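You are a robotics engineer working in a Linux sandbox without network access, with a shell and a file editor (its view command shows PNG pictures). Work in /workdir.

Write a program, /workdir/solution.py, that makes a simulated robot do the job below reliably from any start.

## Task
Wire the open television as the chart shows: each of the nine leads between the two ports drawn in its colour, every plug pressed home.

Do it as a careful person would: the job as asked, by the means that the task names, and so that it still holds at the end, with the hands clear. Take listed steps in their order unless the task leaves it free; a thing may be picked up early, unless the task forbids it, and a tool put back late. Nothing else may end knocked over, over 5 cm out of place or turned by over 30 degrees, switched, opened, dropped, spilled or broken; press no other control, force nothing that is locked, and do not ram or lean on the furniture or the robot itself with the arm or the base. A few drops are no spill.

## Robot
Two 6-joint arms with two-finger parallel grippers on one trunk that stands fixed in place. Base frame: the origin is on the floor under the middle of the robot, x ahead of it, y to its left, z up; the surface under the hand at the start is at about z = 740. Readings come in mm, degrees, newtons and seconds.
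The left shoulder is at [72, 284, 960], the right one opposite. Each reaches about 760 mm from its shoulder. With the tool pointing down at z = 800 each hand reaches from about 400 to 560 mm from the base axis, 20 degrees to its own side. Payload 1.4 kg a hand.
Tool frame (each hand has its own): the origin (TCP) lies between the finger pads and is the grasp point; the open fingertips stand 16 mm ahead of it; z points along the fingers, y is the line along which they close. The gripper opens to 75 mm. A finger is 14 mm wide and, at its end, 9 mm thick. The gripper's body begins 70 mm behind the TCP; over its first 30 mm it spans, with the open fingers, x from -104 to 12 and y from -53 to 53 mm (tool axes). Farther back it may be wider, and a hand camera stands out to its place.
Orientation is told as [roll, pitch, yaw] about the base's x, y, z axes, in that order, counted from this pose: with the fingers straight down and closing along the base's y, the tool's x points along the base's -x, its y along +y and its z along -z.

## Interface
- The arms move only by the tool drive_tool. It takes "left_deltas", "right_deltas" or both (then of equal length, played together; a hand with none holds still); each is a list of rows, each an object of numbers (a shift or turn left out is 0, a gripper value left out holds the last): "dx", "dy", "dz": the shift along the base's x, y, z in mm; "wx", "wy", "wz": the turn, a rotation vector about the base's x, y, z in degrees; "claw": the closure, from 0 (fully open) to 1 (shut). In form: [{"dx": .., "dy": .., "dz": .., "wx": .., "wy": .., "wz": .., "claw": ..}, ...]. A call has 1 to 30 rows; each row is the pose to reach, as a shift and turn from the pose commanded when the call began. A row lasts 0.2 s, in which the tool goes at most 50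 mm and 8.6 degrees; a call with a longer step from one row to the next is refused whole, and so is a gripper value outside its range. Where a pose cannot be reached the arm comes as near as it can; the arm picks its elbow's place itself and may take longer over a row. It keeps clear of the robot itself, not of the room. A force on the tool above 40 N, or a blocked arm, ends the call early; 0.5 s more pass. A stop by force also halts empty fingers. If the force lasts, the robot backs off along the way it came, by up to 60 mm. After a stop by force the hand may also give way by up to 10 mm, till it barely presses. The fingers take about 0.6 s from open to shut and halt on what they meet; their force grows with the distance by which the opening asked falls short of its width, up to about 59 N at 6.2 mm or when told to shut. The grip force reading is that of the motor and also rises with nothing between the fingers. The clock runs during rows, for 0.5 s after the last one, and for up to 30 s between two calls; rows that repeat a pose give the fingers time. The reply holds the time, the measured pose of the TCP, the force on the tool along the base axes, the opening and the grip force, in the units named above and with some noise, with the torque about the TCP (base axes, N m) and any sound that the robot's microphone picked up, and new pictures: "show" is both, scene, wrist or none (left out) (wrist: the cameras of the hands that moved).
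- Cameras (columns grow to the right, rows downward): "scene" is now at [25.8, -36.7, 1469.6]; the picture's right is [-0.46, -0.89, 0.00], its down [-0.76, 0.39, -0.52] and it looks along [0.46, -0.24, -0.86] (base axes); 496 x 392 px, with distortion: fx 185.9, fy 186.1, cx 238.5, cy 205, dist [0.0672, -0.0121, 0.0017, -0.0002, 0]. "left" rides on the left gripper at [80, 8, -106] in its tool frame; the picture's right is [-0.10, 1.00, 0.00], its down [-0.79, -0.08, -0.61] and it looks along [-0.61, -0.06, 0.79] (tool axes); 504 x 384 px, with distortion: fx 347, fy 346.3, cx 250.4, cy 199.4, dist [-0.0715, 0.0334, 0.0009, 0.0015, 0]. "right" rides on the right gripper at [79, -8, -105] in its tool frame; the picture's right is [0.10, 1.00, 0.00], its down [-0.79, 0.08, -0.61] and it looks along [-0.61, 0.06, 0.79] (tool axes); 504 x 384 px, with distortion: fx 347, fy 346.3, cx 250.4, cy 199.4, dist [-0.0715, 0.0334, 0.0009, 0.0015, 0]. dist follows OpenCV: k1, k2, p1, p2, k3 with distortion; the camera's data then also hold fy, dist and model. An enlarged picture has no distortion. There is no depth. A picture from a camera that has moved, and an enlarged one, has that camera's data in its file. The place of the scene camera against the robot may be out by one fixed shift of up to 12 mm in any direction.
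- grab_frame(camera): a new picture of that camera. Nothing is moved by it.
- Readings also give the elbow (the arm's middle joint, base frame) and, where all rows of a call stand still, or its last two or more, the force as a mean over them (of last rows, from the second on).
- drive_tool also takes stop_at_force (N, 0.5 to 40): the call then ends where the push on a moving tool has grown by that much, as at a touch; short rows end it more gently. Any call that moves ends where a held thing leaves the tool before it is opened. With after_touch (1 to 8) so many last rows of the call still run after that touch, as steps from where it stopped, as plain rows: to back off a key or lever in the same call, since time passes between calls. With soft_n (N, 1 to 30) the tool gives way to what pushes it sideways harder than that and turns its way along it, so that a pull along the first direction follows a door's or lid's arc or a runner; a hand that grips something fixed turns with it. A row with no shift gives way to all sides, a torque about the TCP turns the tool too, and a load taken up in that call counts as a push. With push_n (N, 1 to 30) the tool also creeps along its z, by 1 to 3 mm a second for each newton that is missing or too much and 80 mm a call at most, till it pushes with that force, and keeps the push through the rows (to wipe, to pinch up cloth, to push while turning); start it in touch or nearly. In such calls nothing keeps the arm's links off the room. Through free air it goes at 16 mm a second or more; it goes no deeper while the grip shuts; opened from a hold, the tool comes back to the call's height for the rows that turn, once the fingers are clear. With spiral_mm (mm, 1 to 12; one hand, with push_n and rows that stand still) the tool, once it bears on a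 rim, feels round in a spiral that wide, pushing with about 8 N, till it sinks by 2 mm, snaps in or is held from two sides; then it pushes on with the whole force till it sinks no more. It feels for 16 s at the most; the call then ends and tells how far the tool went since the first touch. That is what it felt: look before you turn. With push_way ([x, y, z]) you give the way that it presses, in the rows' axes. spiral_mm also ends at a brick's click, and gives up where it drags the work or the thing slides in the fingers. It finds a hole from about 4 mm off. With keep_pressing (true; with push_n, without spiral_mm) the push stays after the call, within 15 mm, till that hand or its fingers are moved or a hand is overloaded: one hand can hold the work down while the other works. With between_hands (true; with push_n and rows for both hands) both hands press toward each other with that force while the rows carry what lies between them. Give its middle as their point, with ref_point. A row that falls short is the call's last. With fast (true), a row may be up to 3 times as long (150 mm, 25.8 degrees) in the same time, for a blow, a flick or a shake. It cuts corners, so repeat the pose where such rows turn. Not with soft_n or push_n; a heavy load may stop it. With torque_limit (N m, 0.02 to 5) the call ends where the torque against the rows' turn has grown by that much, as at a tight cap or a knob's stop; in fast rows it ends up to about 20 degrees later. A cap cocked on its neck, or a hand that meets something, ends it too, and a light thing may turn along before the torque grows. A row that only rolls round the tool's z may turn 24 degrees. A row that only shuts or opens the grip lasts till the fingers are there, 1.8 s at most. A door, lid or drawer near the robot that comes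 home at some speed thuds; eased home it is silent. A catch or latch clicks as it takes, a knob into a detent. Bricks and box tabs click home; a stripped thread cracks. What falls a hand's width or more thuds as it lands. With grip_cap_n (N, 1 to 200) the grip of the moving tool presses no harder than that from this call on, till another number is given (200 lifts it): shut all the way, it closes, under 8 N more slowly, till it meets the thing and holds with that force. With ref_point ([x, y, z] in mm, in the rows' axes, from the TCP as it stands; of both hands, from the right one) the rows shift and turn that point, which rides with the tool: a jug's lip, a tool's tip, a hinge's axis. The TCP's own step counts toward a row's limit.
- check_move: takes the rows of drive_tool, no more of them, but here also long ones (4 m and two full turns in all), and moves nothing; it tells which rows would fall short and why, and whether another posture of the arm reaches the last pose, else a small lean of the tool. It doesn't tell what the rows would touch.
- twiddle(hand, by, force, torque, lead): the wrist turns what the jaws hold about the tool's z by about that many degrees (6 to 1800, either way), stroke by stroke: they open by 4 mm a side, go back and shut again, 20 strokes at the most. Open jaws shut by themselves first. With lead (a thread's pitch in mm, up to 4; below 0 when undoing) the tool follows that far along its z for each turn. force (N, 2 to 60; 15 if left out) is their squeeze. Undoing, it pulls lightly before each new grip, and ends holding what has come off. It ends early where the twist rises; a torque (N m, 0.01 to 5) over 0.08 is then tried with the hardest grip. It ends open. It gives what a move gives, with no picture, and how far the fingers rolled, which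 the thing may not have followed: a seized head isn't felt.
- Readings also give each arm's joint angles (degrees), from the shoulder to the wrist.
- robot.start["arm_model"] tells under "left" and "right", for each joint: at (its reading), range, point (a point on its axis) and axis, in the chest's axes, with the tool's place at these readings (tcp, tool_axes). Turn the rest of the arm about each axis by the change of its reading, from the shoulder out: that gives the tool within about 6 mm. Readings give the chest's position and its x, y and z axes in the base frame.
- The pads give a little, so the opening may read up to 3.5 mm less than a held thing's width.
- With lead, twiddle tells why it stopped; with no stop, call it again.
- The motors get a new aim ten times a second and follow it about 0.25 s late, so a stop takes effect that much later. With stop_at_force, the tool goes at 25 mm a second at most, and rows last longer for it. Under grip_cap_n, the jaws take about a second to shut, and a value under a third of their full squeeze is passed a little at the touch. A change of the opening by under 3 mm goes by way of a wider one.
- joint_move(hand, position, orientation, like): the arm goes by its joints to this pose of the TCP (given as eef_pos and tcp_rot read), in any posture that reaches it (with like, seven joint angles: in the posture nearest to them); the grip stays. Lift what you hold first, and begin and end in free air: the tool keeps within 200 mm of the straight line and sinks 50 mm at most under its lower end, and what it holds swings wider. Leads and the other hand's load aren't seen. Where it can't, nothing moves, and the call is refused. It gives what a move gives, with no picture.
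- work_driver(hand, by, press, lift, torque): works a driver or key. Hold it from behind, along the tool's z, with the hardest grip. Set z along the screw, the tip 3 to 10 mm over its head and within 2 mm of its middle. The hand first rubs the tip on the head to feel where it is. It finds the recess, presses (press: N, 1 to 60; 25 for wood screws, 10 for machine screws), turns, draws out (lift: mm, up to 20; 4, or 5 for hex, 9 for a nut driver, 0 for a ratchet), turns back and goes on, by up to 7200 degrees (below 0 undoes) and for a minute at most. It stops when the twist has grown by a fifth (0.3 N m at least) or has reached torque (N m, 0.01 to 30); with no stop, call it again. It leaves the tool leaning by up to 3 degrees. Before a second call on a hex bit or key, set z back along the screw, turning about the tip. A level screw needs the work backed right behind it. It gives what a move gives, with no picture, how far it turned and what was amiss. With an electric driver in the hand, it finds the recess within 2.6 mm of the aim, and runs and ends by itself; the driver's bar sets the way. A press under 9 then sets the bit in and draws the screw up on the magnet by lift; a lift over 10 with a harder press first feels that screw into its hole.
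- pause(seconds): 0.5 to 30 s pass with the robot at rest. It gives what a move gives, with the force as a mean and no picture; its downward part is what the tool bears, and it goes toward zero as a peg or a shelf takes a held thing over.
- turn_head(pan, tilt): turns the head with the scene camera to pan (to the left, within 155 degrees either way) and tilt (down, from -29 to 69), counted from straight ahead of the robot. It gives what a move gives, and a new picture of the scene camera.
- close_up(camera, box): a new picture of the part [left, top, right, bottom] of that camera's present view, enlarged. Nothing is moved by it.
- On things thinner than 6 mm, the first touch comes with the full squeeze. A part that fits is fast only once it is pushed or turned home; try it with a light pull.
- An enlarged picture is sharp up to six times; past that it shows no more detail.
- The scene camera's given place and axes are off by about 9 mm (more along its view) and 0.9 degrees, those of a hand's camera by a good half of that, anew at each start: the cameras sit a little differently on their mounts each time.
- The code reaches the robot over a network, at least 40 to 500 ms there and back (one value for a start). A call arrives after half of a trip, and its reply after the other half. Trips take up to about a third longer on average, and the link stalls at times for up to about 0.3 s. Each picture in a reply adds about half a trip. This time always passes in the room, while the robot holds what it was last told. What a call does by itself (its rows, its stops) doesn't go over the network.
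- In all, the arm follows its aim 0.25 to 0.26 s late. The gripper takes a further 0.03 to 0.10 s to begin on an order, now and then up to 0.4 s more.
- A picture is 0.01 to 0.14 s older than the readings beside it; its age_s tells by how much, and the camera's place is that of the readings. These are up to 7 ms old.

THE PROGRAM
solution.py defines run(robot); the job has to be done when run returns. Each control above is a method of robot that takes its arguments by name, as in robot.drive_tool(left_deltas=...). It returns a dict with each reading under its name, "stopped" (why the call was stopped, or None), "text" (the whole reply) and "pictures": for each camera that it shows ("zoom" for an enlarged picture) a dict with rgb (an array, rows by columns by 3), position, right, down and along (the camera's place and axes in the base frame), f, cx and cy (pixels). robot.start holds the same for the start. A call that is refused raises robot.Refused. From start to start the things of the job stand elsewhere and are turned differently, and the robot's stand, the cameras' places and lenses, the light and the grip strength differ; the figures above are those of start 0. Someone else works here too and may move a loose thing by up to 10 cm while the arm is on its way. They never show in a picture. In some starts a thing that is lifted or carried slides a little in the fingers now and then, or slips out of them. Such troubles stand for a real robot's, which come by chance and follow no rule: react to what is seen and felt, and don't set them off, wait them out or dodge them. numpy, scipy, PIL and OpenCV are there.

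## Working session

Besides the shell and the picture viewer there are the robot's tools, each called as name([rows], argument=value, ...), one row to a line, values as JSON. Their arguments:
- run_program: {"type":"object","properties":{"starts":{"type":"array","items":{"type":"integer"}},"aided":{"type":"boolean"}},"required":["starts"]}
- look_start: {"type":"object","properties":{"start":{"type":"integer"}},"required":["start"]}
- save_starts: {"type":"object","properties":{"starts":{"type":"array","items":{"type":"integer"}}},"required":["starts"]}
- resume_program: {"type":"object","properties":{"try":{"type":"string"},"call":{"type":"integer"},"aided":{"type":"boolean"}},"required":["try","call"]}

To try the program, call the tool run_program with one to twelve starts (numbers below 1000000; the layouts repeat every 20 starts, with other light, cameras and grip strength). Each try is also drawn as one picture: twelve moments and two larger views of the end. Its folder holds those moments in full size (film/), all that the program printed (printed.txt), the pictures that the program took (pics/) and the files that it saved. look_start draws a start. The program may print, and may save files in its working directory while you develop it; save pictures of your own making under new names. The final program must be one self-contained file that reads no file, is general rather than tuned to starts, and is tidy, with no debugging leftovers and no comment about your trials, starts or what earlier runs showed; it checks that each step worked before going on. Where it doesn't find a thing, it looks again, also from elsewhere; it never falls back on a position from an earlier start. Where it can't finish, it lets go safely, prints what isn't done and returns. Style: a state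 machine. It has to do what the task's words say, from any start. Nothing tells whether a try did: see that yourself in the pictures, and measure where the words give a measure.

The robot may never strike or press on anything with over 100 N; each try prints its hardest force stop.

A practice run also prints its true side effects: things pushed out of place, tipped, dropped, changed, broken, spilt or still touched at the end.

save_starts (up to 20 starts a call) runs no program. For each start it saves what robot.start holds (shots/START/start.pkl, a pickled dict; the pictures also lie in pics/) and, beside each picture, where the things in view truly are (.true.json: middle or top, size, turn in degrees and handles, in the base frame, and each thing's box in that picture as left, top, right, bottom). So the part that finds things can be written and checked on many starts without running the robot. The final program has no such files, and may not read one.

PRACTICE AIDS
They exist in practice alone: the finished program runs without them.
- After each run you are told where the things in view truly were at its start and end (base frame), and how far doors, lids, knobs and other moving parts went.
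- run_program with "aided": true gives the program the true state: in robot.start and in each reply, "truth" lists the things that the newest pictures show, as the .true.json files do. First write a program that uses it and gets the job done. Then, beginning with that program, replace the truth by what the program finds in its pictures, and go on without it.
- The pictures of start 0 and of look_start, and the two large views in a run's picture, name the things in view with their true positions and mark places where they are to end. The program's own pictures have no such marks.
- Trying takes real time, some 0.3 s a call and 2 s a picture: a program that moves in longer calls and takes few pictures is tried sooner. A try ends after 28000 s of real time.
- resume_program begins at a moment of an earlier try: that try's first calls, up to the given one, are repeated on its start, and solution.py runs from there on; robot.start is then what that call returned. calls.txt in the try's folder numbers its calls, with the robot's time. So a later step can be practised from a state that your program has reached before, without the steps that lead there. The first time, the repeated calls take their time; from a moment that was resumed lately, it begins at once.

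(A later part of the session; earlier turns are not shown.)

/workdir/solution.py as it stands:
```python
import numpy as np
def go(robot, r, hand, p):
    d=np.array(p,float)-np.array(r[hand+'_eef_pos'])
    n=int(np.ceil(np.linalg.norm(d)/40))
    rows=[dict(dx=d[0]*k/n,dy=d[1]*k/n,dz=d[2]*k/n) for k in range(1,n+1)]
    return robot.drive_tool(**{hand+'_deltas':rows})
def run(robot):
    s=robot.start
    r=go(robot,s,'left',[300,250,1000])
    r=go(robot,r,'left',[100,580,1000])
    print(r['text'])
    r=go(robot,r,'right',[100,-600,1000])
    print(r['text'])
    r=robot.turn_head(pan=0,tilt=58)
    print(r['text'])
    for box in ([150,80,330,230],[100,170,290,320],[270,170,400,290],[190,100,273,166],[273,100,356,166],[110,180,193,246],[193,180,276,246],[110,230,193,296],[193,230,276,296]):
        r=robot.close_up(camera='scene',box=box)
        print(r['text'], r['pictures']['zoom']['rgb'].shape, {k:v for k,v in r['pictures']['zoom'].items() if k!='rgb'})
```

run_program(starts=[0])

```text
start 0: the program ran to its end; ended at 11 s after 13 calls; force stops 0; side effects: none; picture: runs/004_start0/film.png
truly, at the start (base frame, mm): yellow lead middle [388.0, -165.0, 746.0]; yellow plug middle [275.0, -165.0, 748.0], turned -90.0 degrees; yellow plug middle [501.0, -165.0, 748.0], turned -90.0 degrees; blue lead middle [388.0, -200.0, 746.0]; blue plug middle [275.0, -200.0, 748.0], turned -90.0 degrees; blue plug middle [501.0, -200.0, 748.0], turned -90.0 degrees; brown lead middle [388.0, -235.0, 746.0]; brown plug middle [275.0, -235.0, 748.0], turned -90.0 degrees; brown plug middle [501.0, -235.0, 748.0], turned -90.0 degrees; green lead middle [388.0, -270.0, 746.0]; green plug middle [275.0, -270.0, 748.0], turned -90.0 degrees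; green plug middle [501.0, -270.0, 748.0], turned -90.0 degrees; white lead middle [388.0, -305.0, 746.0]; white plug middle [275.0, -305.0, 748.0], turned -90.0 degrees; white plug middle [501.0, -305.0, 748.0], turned -90.0 degrees; pink lead middle [388.0, -340.0, 746.0]
truly, at the end (base frame, mm): yellow lead middle [388.0, -165.0, 746.0]; yellow plug middle [275.0, -165.0, 748.0], turned -90.0 degrees; yellow plug middle [501.0, -165.0, 748.0], turned -90.0 degrees; blue lead middle [388.0, -200.0, 746.0]; blue plug middle [275.0, -200.0, 748.0], turned -90.0 degrees; blue plug middle [501.0, -200.0, 748.0], turned -90.0 degrees; brown lead middle [388.0, -235.0, 746.0]; brown plug middle [275.0, -235.0, 748.0], turned -90.0 degrees; green lead middle [388.0, -270.0, 746.0]; green plug middle [275.0, -270.0, 748.0], turned -90.0 degrees; white lead middle [388.0, -305.0, 746.0]; white plug middle [275.0, -305.0, 748.0], turned -90.0 degrees; white plug middle [501.0, -305.0, 748.0], turned -90.0 degrees; pink lead middle [388.0, -340.0, 746.0]; pink plug middle [275.0, -340.0, 748.0], turned -90.0 degrees; pink plug middle [501.0, -340.0, 748.0], turned -90.0 degrees
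5 times; it has an f, cx and cy of its own (388, 496, 3) {'position': array([  36.1,   -0. , 1471. ]), 'right': array([-8.e-04, -1.e+00,  0.e+00]), 'down': array([-8.474e-01,  7.000e-04, -5.310e-01]), 'along': array([ 5.310e-01, -4.000e-04, -8.474e-01]), 'f': 492.6, 'cx': 357.7, 'cy': 92.1, 'age_s': 0.034}
3.28 times; it has an f, cx and cy of its own (388, 496, 3) {'position': array([  36.1,   -0. , 1471. ]), 'right': array([-8.e-04, -1.e+00,  0.e+00]), 'down': array([-8.474e-01,  7.000e-04, -5.310e-01]), 'along': array([ 5.310e-01, -4.000e-04, -8.474e-01]), 'f': 609.2, 'cx': -56.9, 'cy': 114.1, 'age_s': 0.04}
6.01 times; it has an f, cx and cy of its own (388, 496, 3) {'position': array([  36.1,   -0. , 1471. ]), 'right': array([-8.e-04, -1.e+00,  0.e+00]), 'down': array([-8.474e-01,  7.000e-04, -5.310e-01]), 'along': array([ 5.310e-01, -4.000e-04, -8.474e-01]), 'f': 1118.1, 'cx': 289.5, 'cy': 620.7, 'age_s': 0.027}
5.98 times; it has an f, cx and cy of its own (388, 496, 3) {'position': array([  36.1,   -0. , 1471. ]), 'right': array([-8.e-04, -1.e+00,  0.e+00]), 'down': array([-8.474e-01,  7.000e-04, -5.310e-01]), 'along': array([ 5.310e-01, -4.000e-04, -8.474e-01]), 'f': 1111.5, 'cx': -196.0, 'cy': 615.8, 'age_s': 0.036}
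5.93 times; it has an f, cx and cy of its own (388, 496, 3) {'position': array([  36.1,   -0. , 1471. ]), 'right': array([-8.e-04, -1.e+00,  0.e+00]), 'down': array([-8.474e-01,  7.000e-04, -5.310e-01]), 'along': array([ 5.310e-01, -4.000e-04, -8.474e-01]), 'f': 1102.1, 'cx': 751.8, 'cy': 147.1, 'age_s': 0.046}
5.90 times; it has an f, cx and cy of its own (388, 496, 3) {'position': array([  36.1,   -0. , 1471. ]), 'right': array([-8.e-04, -1.e+00,  0.e+00]), 'down': array([-8.474e-01,  7.000e-04, -5.310e-01]), 'along': array([ 5.310e-01, -4.000e-04, -8.474e-01]), 'f': 1096.8, 'cx': 271.1, 'cy': 147.3, 'age_s': 0.056}
5.98 times; it has an f, cx and cy of its own (388, 496, 3) {'position': array([  36.1,   -0. , 1471. ]), 'right': array([-8.e-04, -1.e+00,  0.e+00]), 'down': array([-8.474e-01,  7.000e-04, -5.310e-01]), 'along': array([ 5.310e-01, -4.000e-04, -8.474e-01]), 'f': 1111.5, 'cx': 754.3, 'cy': -144.3, 'age_s': 0.032}
6.01 times; it has an f, cx and cy of its own (388, 496, 3) {'position': array([  36.1,   -0. , 1471. ]), 'right': array([-8.e-04, -1.e+00,  0.e+00]), 'down': array([-8.474e-01,  7.000e-04, -5.310e-01]), 'along': array([ 5.310e-01, -4.000e-04, -8.474e-01]), 'f': 1117.0, 'cx': 271.6, 'cy': -149.1, 'age_s': 0.042}
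```

```bash
cd /workdir; ls runs/004_start0/pics; head -60 runs/004_start0/printed.txt | cut -c1-200; cat > dev/mont.py <<'E'
import sys
from PIL import Image, ImageDraw
out=sys.argv[1]; cols=int(sys.argv[2]); fs=sys.argv[3:]
ims=[Image.open(f).convert('RGB') for f in fs]
w=max(i.width for i in ims); h=max(i.height for i in ims)
W=Image.new('RGB',(w*cols,h*((len(ims)+cols-1)//cols)))
for i,im in enumerate(ims):
    ImageDraw.Draw(im).text((3,3),fs[i].split('/')[-1],fill='red')
    W.paste(im,(w*(i%cols),h*(i//cols)))
W.save(out)
E
python3 dev/mont.py dev/a.png 3 runs/004_start0/pics/*zoom*.png
```

```text
000_left.json
000_left.png
000_right.json
000_right.png
000_scene.json
000_scene.png
005_scene.json
005_scene.png
006_zoom.json
006_zoom.png
007_zoom.json
007_zoom.png
008_zoom.json
008_zoom.png
009_zoom.json
009_zoom.png
010_zoom.json
010_zoom.png
011_zoom.json
011_zoom.png
012_zoom.json
012_zoom.png
013_zoom.json
013_zoom.png
014_zoom.json
014_zoom.png
clock: 4.8
left_eef_pos: [99.5, 577.0, 1005.6]
left_tcp_rot: [0.0, 0.6, -0.2]
left_force: [0.7, -2.9, -2.2]
left_torque: [0.04, 0.06, 0.05]
left_grip_width: 75.0
left_grip_force: 0.1
left_joint angles: [-72.9, 4.1, 0.0, 94.7, 81.4, 90.6, -73.1]
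left_elbow: [68.4, 336.0, 1224.1]
right_eef_pos: [261.9, -295.0, 967.6]
right_tcp_rot: [0.2, -0.1, 0.0]
right_force: [0.3, -0.1, 0.3]
right_torque: [0.01, 0.0, 0.02]
right_grip_width: 75.1
right_grip_force: 0.1
right_joint angles: [1.0, -5.7, 0.0, 112.9, 72.7, 89.8, 1.0]
right_elbow: [53.4, -300.3, 1221.8]
left joints allow a turn about the tool's z of: [40.0, -200.0]
chest position: [0.2, 0.1, 959.9]
chest axes: [[1.0, 0.0, 0.0], [0.0, 1.0, 0.0], [0.0, 0.0, 1.0]]
head pan, tilt: [-27.1, 58.9]
clock: 7.3
left_eef_pos: [99.7, 578.5, 1005.9]
left_tcp_rot: [0.1, 0.4, -0.1]
left_force: [1.5, -1.2, -0.9]
left_torque: [0.04, 0.02, 0.01]
left_grip_width: 75.0
left_grip_force: 0.0
left_joint angles: [-73.0, 4.3, 0.0, 94.4, 81.4, 90.5, -73.2]
left_elbow: [72.0, 337.3, 1222.5]
right_eef_pos: [96.7, -600.1, 1002.6]
right_tcp_rot: [-0.1, 0.4, 0.0]
right_force: [-1.0, 3.3, -2.4]
right_torque: [-0.05, 0.02, -0.04]
right_grip_width: 75.1
right_grip_force: 0.0
right_joint angles: [-74.7, 8.6, 0.0, 90.3, 81.1, 90.4, -74.7]
right_elbow: [76.2, -355.1, 1221.4]
right joints allow a turn about the tool's z of: [200.0, -40.0]
chest position: [0.2, 0.1, 959.9]
chest axes: [[1.0, 0.0, 0.0], [0.0, 1.0, 0.0], [0.0, 0.0, 1.0]]
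head pan, tilt: [-27.1, 58.9]
clock: 8.7
left_eef_pos: [99.6, 578.6, 1006.0]
left_tcp_rot: [0.1, 0.4, -0.1]
left_force: [0.8, -2.0, -0.3]
left_torque: [0.01, 0.05, 0.03]
left_grip_width: 75.0
left_grip_force: 0.1
left_joint angles: [-73.0, 4.3, 0.0, 94.4, 81.4, 90.5, -73.2]
left_elbow: [72.0, 337.3, 1222.5]
right_eef_pos: [96.8, -600.5, 1002.7]
right_tcp_rot: [-0.2, 0.3, 0.0]
right_force: [0.3, 1.2, 0.1]
right_torque: [-0.06, 0.02, -0.01]
right_grip_width: 75.1
right_grip_force: 0.0
right_joint angles: [-74.8, 8.6, 0.0, 90.3, 81.1, 90.4, -74.7]
right_elbow: [76.2, -355.1, 1221.4]
chest position: [0.2, 0.1, 959.9]
```

View /workdir/dev/a.png

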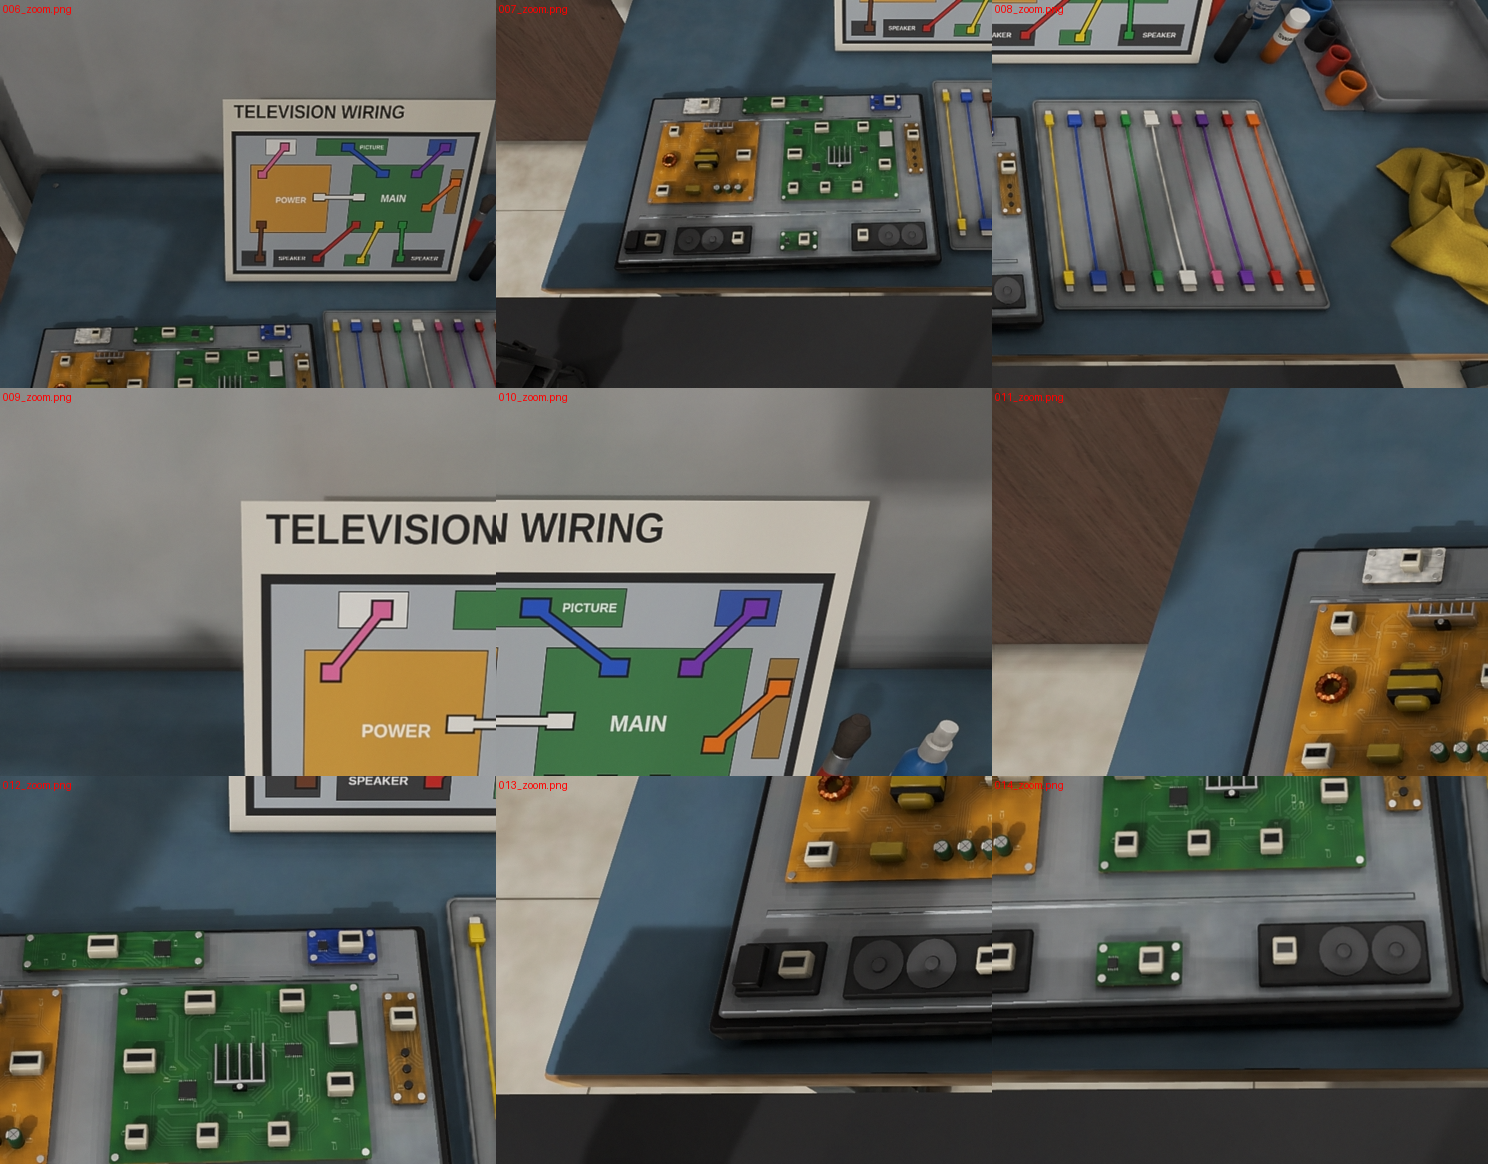

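```bash
cd /workdir; python3 -c "
from PIL import Image
W=Image.new('RGB',(1488,1164+0))
a=Image.open('runs/004_start0/pics/007_zoom.png').crop((100,70,480,290)).resize((1140,660),Image.LANCZOS)
b=Image.open('runs/004_start0/pics/006_zoom.png').crop((210,90,496,290)).resize((715,500),Image.LANCZOS)
c=Image.open('runs/004_start0/pics/008_zoom.png').crop((20,80,350,320)).resize((690,500),Image.LANCZOS)
W.paste(a,(0,0));W.paste(b,(0,662));W.paste(c,(720,662));W.save('dev/a.png')"
```

```text
(no output)
```

View /workdir/dev/a.png

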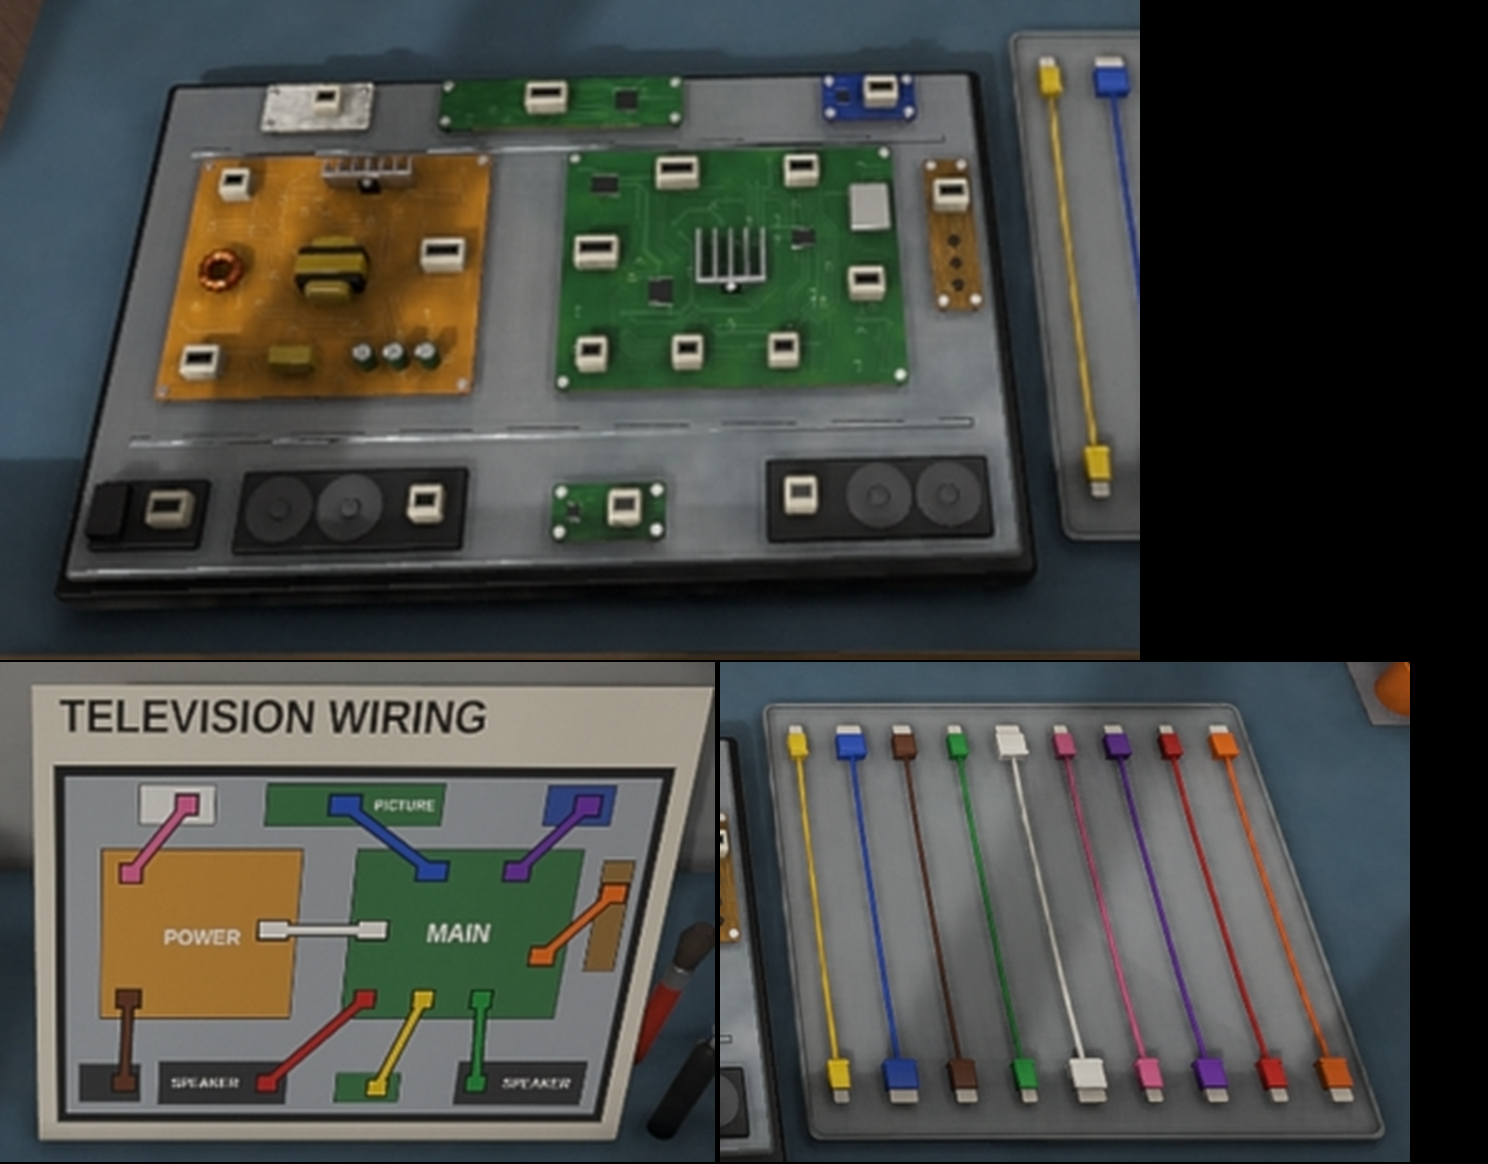

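View /workdir/dev/m6.png

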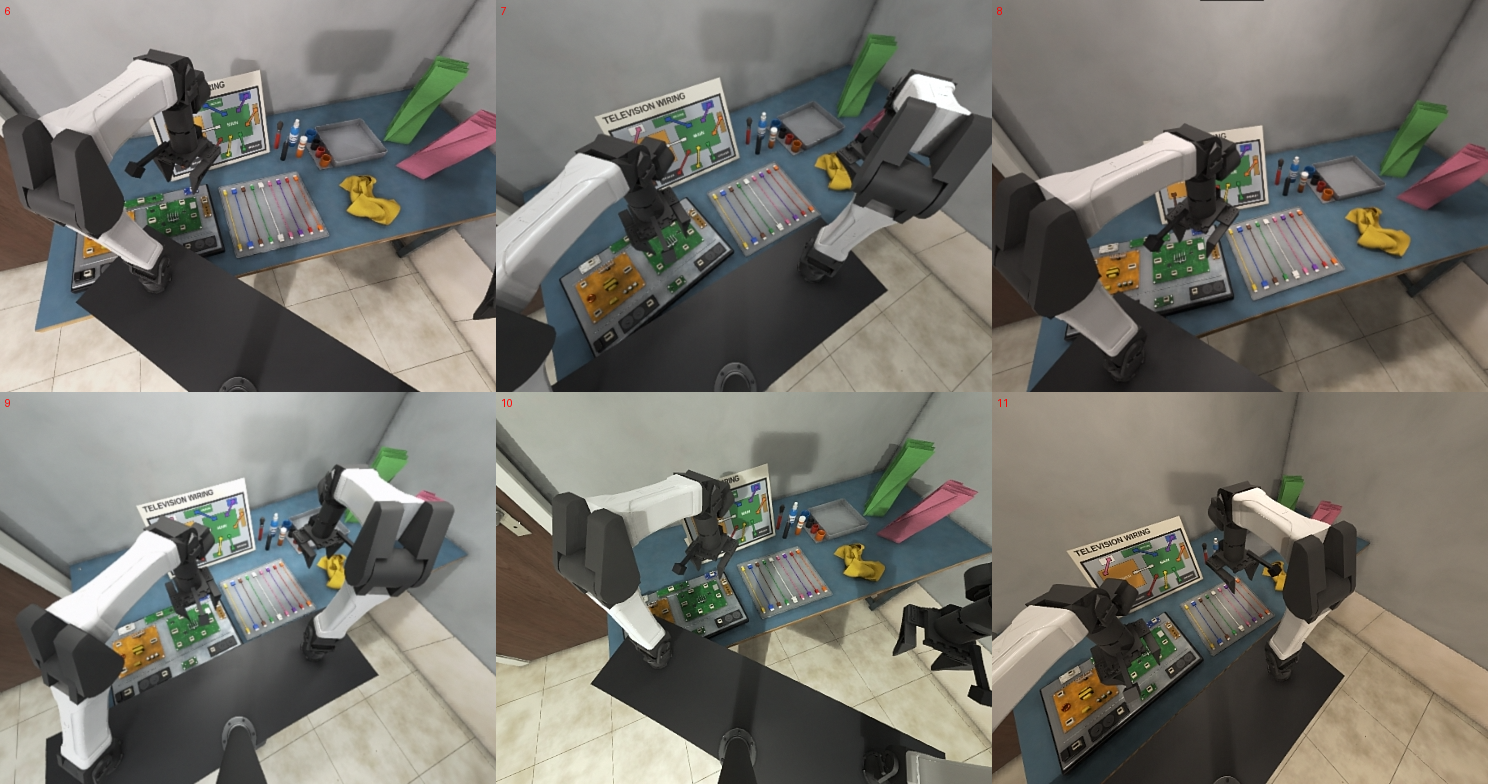

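View /workdir/dev/m12.png

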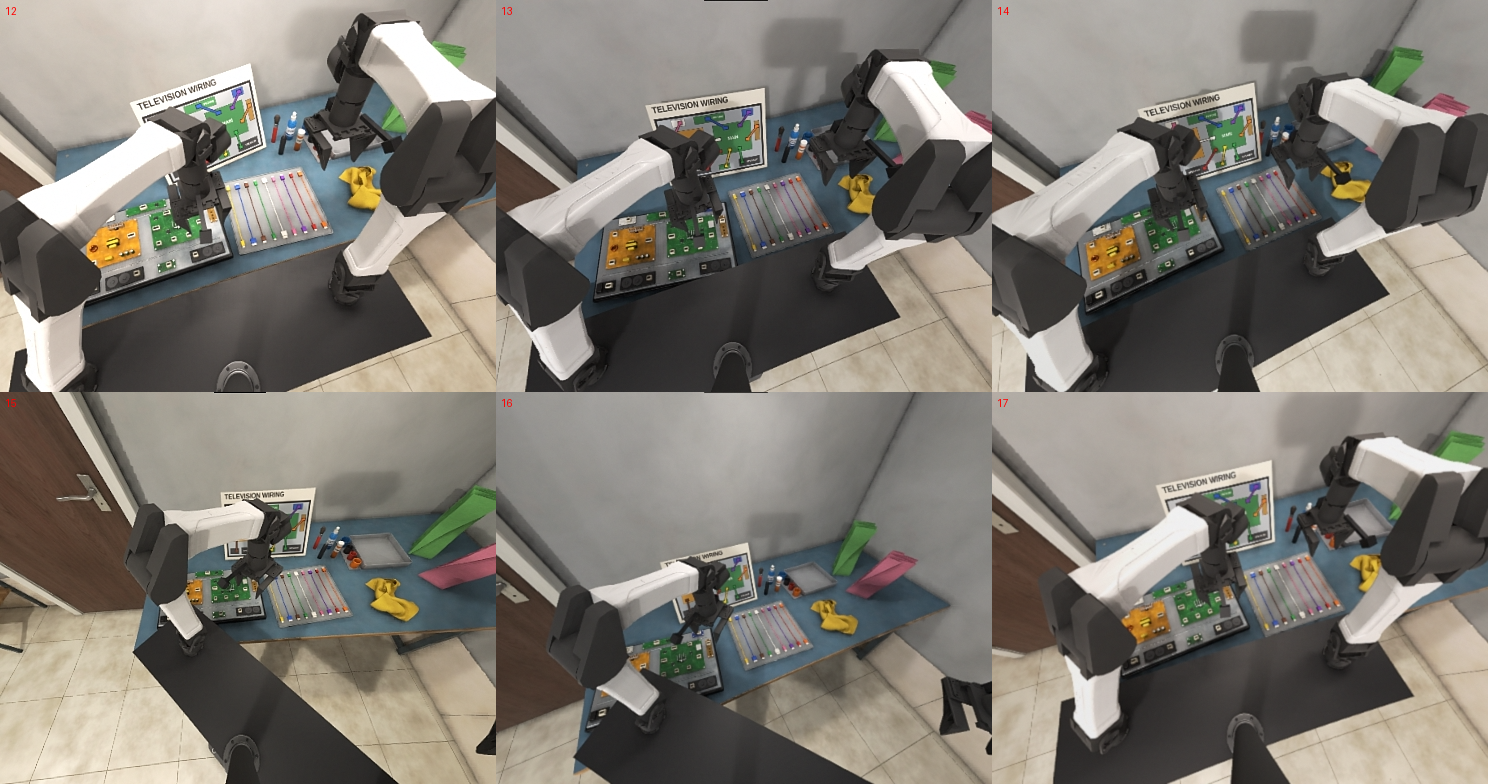

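```bash
cd /workdir; cat > dev/kin0.py <<'E'
import pickle, numpy as np
np.set_printoptions(precision=2,suppress=True,linewidth=150)
from scipy.spatial.transform import Rotation as Rot
for s in (0,1,6):
  d=pickle.load(open(f'shots/{s}/start.pkl','rb'))
  for h in ('left','right'):
    m=d['arm_model'][h]
    at=np.array(m['at']);P=np.array(m['point']);A=np.array(m['axis']);tcp=np.array(m['tcp']);T=np.array(m['tool_axes']).T
    q=np.array([0,0,0,90,90,90,0.])
    P=P.copy();A=A.copy()
    for j in range(7):
        if j==2: continue
        R=Rot.from_rotvec(A[j]/np.linalg.norm(A[j])*np.radians(q[j]-at[j])).as_matrix()
        for k in range(j+1,7):
            P[k]=P[j]+R@(P[k]-P[j]);A[k]=R@A[k]
        tcp=P[j]+R@(tcp-P[j]);T=R@T
    print(s,h);print(np.c_[P,A]);print(tcp,T.T.ravel())
E
python3 dev/kin0.py
```

```text
0 left
[[ 60.   300.   -40.9    0.     0.    -1.  ]
 [ 79.98 300.02   0.    -0.     1.     0.  ]
 [ 79.98 300.02   0.     0.     0.     0.  ]
 [ 79.95 299.96 263.97  -0.     1.    -0.  ]
 [325.   299.97 324.05  -0.     1.    -0.  ]
 [364.5  300.04 250.01   1.     0.     0.  ]
 [324.94 300.03 214.74  -0.    -0.     1.  ]]
[280.97 299.99  83.67] [-1. -0. -0. -0.  1.  0.  0.  0. -1.]
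0 right
[[  60.   -300.    -40.9     0.      0.      1.  ]
 [  80.   -299.97    0.     -0.      1.      0.  ]
 [  80.   -299.97    0.      0.      0.      0.  ]
 [  80.06 -299.98  264.01   -0.      1.      0.  ]
 [ 324.99 -299.98  324.02   -0.      1.     -0.  ]
 [ 364.55 -300.02  249.94   -1.     -0.     -0.  ]
 [ 324.97 -300.02  214.72    0.      0.     -1.  ]]
[ 281.   -299.97   83.71] [-1. -0. -0. -0.  1.  0.  0.  0. -1.]
1 left
[[ 60.   300.   -40.9    0.     0.    -1.  ]
 [ 80.   299.93  -0.     0.     1.     0.  ]
 [ 80.   299.93  -0.     0.     0.     0.  ]
 [ 79.94 299.96 263.98   0.     1.     0.  ]
 [324.97 300.01 324.06   0.     1.     0.  ]
 [364.48 299.97 250.01   1.    -0.     0.  ]
 [325.03 299.95 214.76  -0.    -0.     1.  ]]
[280.97 299.99  83.71] [-1.  0. -0.  0.  1.  0.  0.  0. -1.]
1 right
[[  60.   -300.    -40.9     0.      0.      1.  ]
 [  80.   -300.02    0.     -0.      1.      0.  ]
 [  80.   -300.02    0.      0.      0.      0.  ]
 [  79.98 -299.94  263.99   -0.      1.     -0.  ]
 [ 325.05 -299.99  324.02   -0.      1.     -0.  ]
 [ 364.47 -299.94  249.94   -1.     -0.      0.  ]
 [ 324.99 -299.98  214.72   -0.     -0.     -1.  ]]
[ 280.93 -299.98   83.71] [-1. -0.  0. -0.  1. -0. -0. -0. -1.]
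6 left
[[ 60.   300.   -40.9    0.     0.    -1.  ]
 [ 79.97 299.97   0.    -0.     1.     0.  ]
 [ 79.97 299.97   0.     0.     0.     0.  ]
 [ 80.   299.93 263.98  -0.     1.    -0.  ]
 [325.   300.03 323.97  -0.     1.     0.  ]
 [364.55 300.02 250.02   1.     0.     0.  ]
 [324.96 300.   214.67  -0.     0.     1.  ]]
[281.05 300.01  83.71] [-1. -0. -0. -0.  1. -0.  0. -0. -1.]
6 right
[[  60.   -300.    -40.9     0.      0.      1.  ]
 [  79.97 -299.94    0.      0.      1.      0.  ]
 [  79.97 -299.94    0.      0.      0.      0.  ]
 [  80.02 -300.    264.02    0.      1.      0.  ]
 [ 325.03 -299.95  323.97    0.      1.      0.  ]
 [ 364.52 -300.01  249.98   -1.      0.      0.  ]
 [ 325.02 -300.05  214.67   -0.      0.     -1.  ]]
[ 281.04 -299.98   83.69] [-1.  0.  0.  0.  1.  0. -0.  0. -1.]
```

```bash
cd /workdir; cat > dev/lib.py <<'E'
import numpy as np, cv2, time, pickle
from scipy.spatial.transform import Rotation as Rot
np.set_printoptions(precision=2,suppress=True,linewidth=170)
R0=np.diag([-1.,1,-1])
SIDE={'left':1,'right':-1}
def rot(axis,deg):
    a=np.array(axis,float); return Rot.from_rotvec(a/np.linalg.norm(a)*np.radians(deg)).as_matrix()
def rx(d): return rot([1,0,0],d)
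def ry(d): return rot([0,1,0],d)
def rz(d): return rot([0,0,1],d)
def rvec(R): return np.degrees(Rot.from_matrix(R).as_rotvec())
def rpy2R(r): return Rot.from_euler('xyz',r,degrees=True).as_matrix()@R0
def R2rpy(R): return Rot.from_matrix(R@R0.T).as_euler('xyz',degrees=True)
def fk(hand,q):
    s=SIDE[hand]
    R=rz(-s*q[0]); p=np.array([60,300.*s,960])+R@[20,0,0]
    R=R@ry(q[1]); p=p+R@[0,0,264]
    R=R@ry(q[3]-90); p=p+R@[245,0,60]
    R=R@ry(q[4]-90); p=p+R@[0,0,-74]
    R=R@rx(s*(q[5]-90))@rz(s*q[6]); p=p+R@[-44,0,-166.3]
    return p,R@R0
LO=np.array([-148,-88,0,2,-88,2,-118.]);HI=np.array([173,118,0,175,88,178,118.])
def ik(hand,p,R):
    s=SIDE[hand]
    W=np.array(p)-166.3*R[:,2]-44*R[:,0]-[60,300*s,960]
    yaw=np.degrees(np.arctan2(W[1],W[0]))
    B=rz(-yaw); z=B@R[:,2]; W=B@W
    pitch=np.degrees(np.arctan2(-z[0],-z[2]))
    side=np.degrees(np.arcsin(np.clip(z[1],-1,1)))
    M=rx(-side)@ry(-pitch)@B@R@R0
    roll=np.degrees(np.arctan2(M[1,0],M[0,0]))
    J=W+ry(pitch)@[0,0,74]-[20,0,0]
    d=np.hypot(J[0],J[2]); a,b=264,np.hypot(245,60)
    c=(d*d-a*a-b*b)/(2*a*b)
    if abs(c)>1: return None
    e=np.arccos(c)
    q2=np.degrees(np.arctan2(J[0],J[2])-np.arctan2(b*np.sin(e),a+b*np.cos(e)))
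    q4=np.degrees(e)+np.degrees(np.arctan2(60,245))
    q5=pitch-q2-(q4-90)+90
    return np.array([-s*yaw,q2,0,q4,q5,90+s*side,s*roll])
def margin(q):
    if q is None: return -99
    m=np.minimum(q-LO,HI-q); m[2]=99; m[3]=min(m[3],q[3]-13.8); return m.min()
class Rig:
    def __init__(s,robot):
        s.robot=robot; s.r=robot.start; s.n=0; s.log=[]
    def pose(s,h): return np.array(s.r[h+'_eef_pos']),rpy2R(s.r[h+'_tcp_rot'])
    def note(s,r,h=None,tag=''):
        if 'clock' in r: s.r=r
        if h:
            extra=[l for l in r['text'].split('\n') if not l.startswith(('left_','right_','chest','head pan','clock','left joints','right joints'))]
            print(f"{tag} t={r['clock']} {h} p={r[h+'_eef_pos']} r={r[h+'_tcp_rot']} F={r[h+'_force']} w={r[h+'_grip_width']} gf={r[h+'_grip_force']} q={r[h+'_joint angles']}",r['stopped'] or '',extra or '')
        return r
    def rel(s,h,d=(0,0,0),w=(0,0,0),claw=None,step=30,astep=7,hold=0,tag='',**kw):
        d=np.array(d,float);w=np.array(w,float)
        n=int(max(1,np.ceil(np.linalg.norm(d)/step),np.ceil(np.linalg.norm(w)/astep)))
        rows=[]
        for k in list(range(1,n+1))+[n]*hold:
            row=dict(zip(('dx','dy','dz','wx','wy','wz'),map(float,np.r_[d,w]*k/n)))
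            if claw is not None: row['claw']=claw
            rows.append(row)
        return s.note(s.robot.drive_tool(**{h+'_deltas':rows},**kw),h,tag)
    def go(s,h,p,R=None,**kw):
        p0,Rc=s.pose(h)
        return s.rel(h,np.array(p)-p0,(0,0,0) if R is None else rvec(R@Rc.T),**kw)
    def grip(s,h,width,**kw):
        return s.note(s.robot.drive_tool(**{h+'_deltas':[dict(claw=1-width/75)]},**kw),h,'grip')
    def pic(s,cam): return s.robot.grab_frame(camera=cam)['pictures'][cam]
    def zoom(s,cam,c,k):
        W,H=(496,392) if cam=='scene' else (504,384)
        w,h=W/k/2,H/k/2
        x=min(max(c[0],w),W-w);y=min(max(c[1],h),H-h)
        return s.robot.close_up(camera=cam,box=[int(round(v)) for v in (x-w,y-h,x+w,y+h)])['pictures']['zoom']
def proj(c,P):
    P=np.asarray(P,float)-c['position']
    x,y,z=P@np.array(c['right']),P@np.array(c['down']),P@np.array(c['along'])
    x,y=x/z,y/z
    if 'dist' in c:
        k1,k2,p1,p2,k3=c['dist'];r=x*x+y*y;g=1+k1*r+k2*r*r+k3*r**3
        x,y=x*g+2*p1*x*y+p2*(r+2*x*x),y*g+p1*(r+2*y*y)+2*p2*x*y
    return np.stack([c['cx']+c['f']*x,c['cy']+c.get('fy',c['f'])*y],-1)
E
cat > dev/t.py <<'E'
from lib import *
for s in (0,1,6,7):
  d=pickle.load(open(f'/workdir/shots/{s}/start.pkl','rb'))
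  for h in ('left','right'):
    q=np.array(d[h+'_joint angles']);p,R=fk(h,q)
    print(p-d[h+'_eef_pos'],R2rpy(R)-d[h+'_tcp_rot'],ik(h,p,R)-q)
q=np.array([20,30,0,70,20,60,50.])
for h in SIDE: print(ik(h,*fk(h,q)))
E
cd dev; python3 t.py; cat > e1.py <<'E'
def run(robot):
    g=Rig(robot)
    g.go('left',[300,250,1000]); g.go('left',[100,580,1000])
    g.note(robot.turn_head(pan=-35,tilt=60))
    h='right'
    g.go(h,[275,-305,830],R0,claw=0.55); g.go(h,[275,-305,830],R0)
    g.pic(h); g.zoom(h,(250,170),3)
    g.go(h,[275,-305,790],R0)
    g.pic(h); g.zoom(h,(250,200),3)
    g.rel(h,[0,0,-35],stop_at_force=6,step=5)
    g.pic(h); g.zoom(h,(250,220),3)
    g.grip(h,0)
    g.pic(h); g.zoom(h,(250,220),3)
    g.rel(h,[0,0,60]); g.pic(h); g.zoom(h,(250,220),3); g.zoom('scene',(238,205),2.5)
    g.rel(h,[0,0,60]); g.zoom('scene',(238,205),2.5)
    g.rel(h,[40,0,100]); g.zoom('scene',(238,205),2.5); g.pic(h)
E
cat lib.py e1.py > ../solution.py
```

```text
[-0.28  0.12  0.28] [-0.04  0.02 -0.  ] [ 0.  0.  0. -0. -0.  0.  0.]
[ 0.03  0.13 -0.41] [0. 0. 0.] [-0. -0.  0. -0.  0.  0. -0.]
[-0.04  0.15  0.22] [0. 0. 0.] [ 0.  0.  0. -0.  0.  0.  0.]
[-0.03 -0.19 -0.06] [ 0.  0. -0.] [ 0. -0.  0.  0. -0.  0.  0.]
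[-0.14 -0.01  0.28] [ 0.01 -0.06  0.  ] [ 0.  0.  0.  0. -0.  0.  0.]
[-0.08 -0.23  0.18] [ 0.01 -0.02 -0.  ] [ 0.  0.  0. -0.  0.  0.  0.]
[-0.31 -0.31  0.18] [-0.02 -0.05 -0.  ] [ 0. -0.  0.  0. -0.  0.  0.]
[ 0.02 -0.12 -0.32] [ 0.05  0.03 -0.  ] [ 0. -0.  0. -0.  0.  0.  0.]
[20. 30.  0. 70. 20. 60. 50.]
[20. 30.  0. 70. 20. 60. 50.]
```

run_program(starts=[0])

```text
start 0: the program ran to its end; ended at 20 s after 25 calls; force stops 0; side effects: tw white a is still touched; picture: runs/005_start0/film.png
truly, at the start (base frame, mm): yellow lead middle [388.0, -165.0, 746.0]; yellow plug middle [275.0, -165.0, 748.0], turned -90.0 degrees; yellow plug middle [501.0, -165.0, 748.0], turned -90.0 degrees; blue lead middle [388.0, -200.0, 746.0]; blue plug middle [275.0, -200.0, 748.0], turned -90.0 degrees; blue plug middle [501.0, -200.0, 748.0], turned -90.0 degrees; brown lead middle [388.0, -235.0, 746.0]; brown plug middle [275.0, -235.0, 748.0], turned -90.0 degrees; brown plug middle [501.0, -235.0, 748.0], turned -90.0 degrees; green lead middle [388.0, -270.0, 746.0]; green plug middle [275.0, -270.0, 748.0], turned -90.0 degrees; green plug middle [501.0, -270.0, 748.0], turned -90.0 degrees; white lead middle [388.0, -305.0, 746.0]; white plug middle [275.0, -305.0, 748.0], turned -90.0 degrees; white plug middle [501.0, -305.0, 748.0], turned -90.0 degrees; pink lead middle [388.0, -340.0, 746.0]
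truly, at the end (base frame, mm): yellow lead middle [388.0, -165.0, 746.0]; yellow plug middle [275.0, -165.0, 748.0], turned -90.0 degrees; yellow plug middle [501.0, -165.0, 748.0], turned -90.0 degrees; blue lead middle [388.0, -200.0, 746.0]; blue plug middle [275.0, -200.0, 748.0], turned -90.0 degrees; blue plug middle [501.0, -200.0, 748.0], turned -90.0 degrees; brown lead middle [388.0, -235.0, 746.0]; brown plug middle [275.0, -235.0, 748.0], turned -90.0 degrees; brown plug middle [501.0, -235.0, 748.0], turned -90.0 degrees; green lead middle [388.0, -270.0, 746.0]; green plug middle [275.0, -270.0, 748.0], turned -90.0 degrees; green plug middle [501.0, -270.0, 748.0], turned -90.0 degrees; white lead middle [355.0, -308.0, 882.0]; white plug middle [314.0, -308.0, 965.0], turned -90.0 degrees; white plug middle [345.0, -308.0, 771.0], turned -90.0 degrees; pink lead middle [388.0, -340.0, 746.0]
 t=2.6 left p=[301.8, 250.3, 999.0] r=[0.2, 0.0, -0.2] F=[2.0, -0.1, 1.3] w=75.0 gf=0.2 q=[10.0, 4.1, 0.0, 96.1, 79.9, 90.2, 9.8]  
 t=5.8 left p=[96.9, 575.0, 1001.3] r=[-0.3, 0.7, -0.2] F=[1.0, -2.6, -1.5] w=75.0 gf=0.1 q=[-73.3, 3.7, 0.0, 96.0, 80.8, 90.6, -73.5]  
 t=8.8 right p=[277.3, -301.6, 833.1] r=[0.2, -0.4, 0.0] F=[0.2, 0.2, 1.7] w=33.3 gf=0.1 q=[-0.5, 7.6, 0.0, 132.0, 39.9, 89.8, -0.5]  
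 t=9.6 right p=[273.3, -305.8, 829.5] r=[0.2, 0.1, -0.2] F=[0.7, -0.1, 1.3] w=33.3 gf=0.0 q=[-1.4, 7.9, 0.0, 132.9, 39.3, 89.8, -1.2]  
 t=11.1 right p=[275.4, -306.5, 790.6] r=[-0.1, 0.1, 0.2] F=[0.2, 0.3, 1.2] w=33.3 gf=0.1 q=[-1.4, 14.9, 0.0, 135.9, 29.4, 90.1, -1.6]  
 t=13.7 right p=[275.7, -306.7, 760.2] r=[0.0, 0.3, 0.4] F=[-0.4, -0.4, 0.5] w=33.3 gf=0.0 q=[-1.4, 21.2, 0.0, 137.3, 21.8, 90.0, -1.7] stopped in row 7 (right hand): the force on the tool changed by as much as was asked; the commanded pose now lies on the row's line, as far along as the tool got ["stopped in row 7 (right hand): the force on the tool changed by as much as was asked; the commanded pose now lies on the row's line, as far along as the tool got"]
grip t=15.2 right p=[275.6, -307.1, 760.2] r=[-0.1, 0.3, 0.4] F=[0.4, -0.2, -0.6] w=16.6 gf=58.7 q=[-1.4, 21.2, 0.0, 137.3, 21.8, 90.1, -1.8]  
 t=16.6 right p=[273.1, -307.8, 817.6] r=[-0.2, 0.6, 0.2] F=[0.1, -1.0, -1.9] w=16.6 gf=58.3 q=[-1.6, 10.3, 0.0, 133.6, 36.8, 90.2, -1.8]  
 t=18.3 right p=[274.4, -308.5, 877.4] r=[-0.2, 0.7, 0.2] F=[-1.2, 0.7, -3.1] w=16.6 gf=58.6 q=[-1.7, 2.8, 0.0, 125.9, 51.9, 90.2, -1.9]  
 t=19.9 right p=[314.3, -309.6, 977.7] r=[-0.2, 0.1, 0.5] F=[-4.2, -0.1, -1.0] w=16.5 gf=59.3 q=[-1.6, 5.8, 0.0, 99.0, 75.3, 90.2, -2.1]
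```

```bash
cd /workdir; python3 dev/mont.py dev/a.png 4 $(ls runs/005_start0/pics/*.png | grep -v 000_ | tail -n +2)
```

```text
(no output)
```

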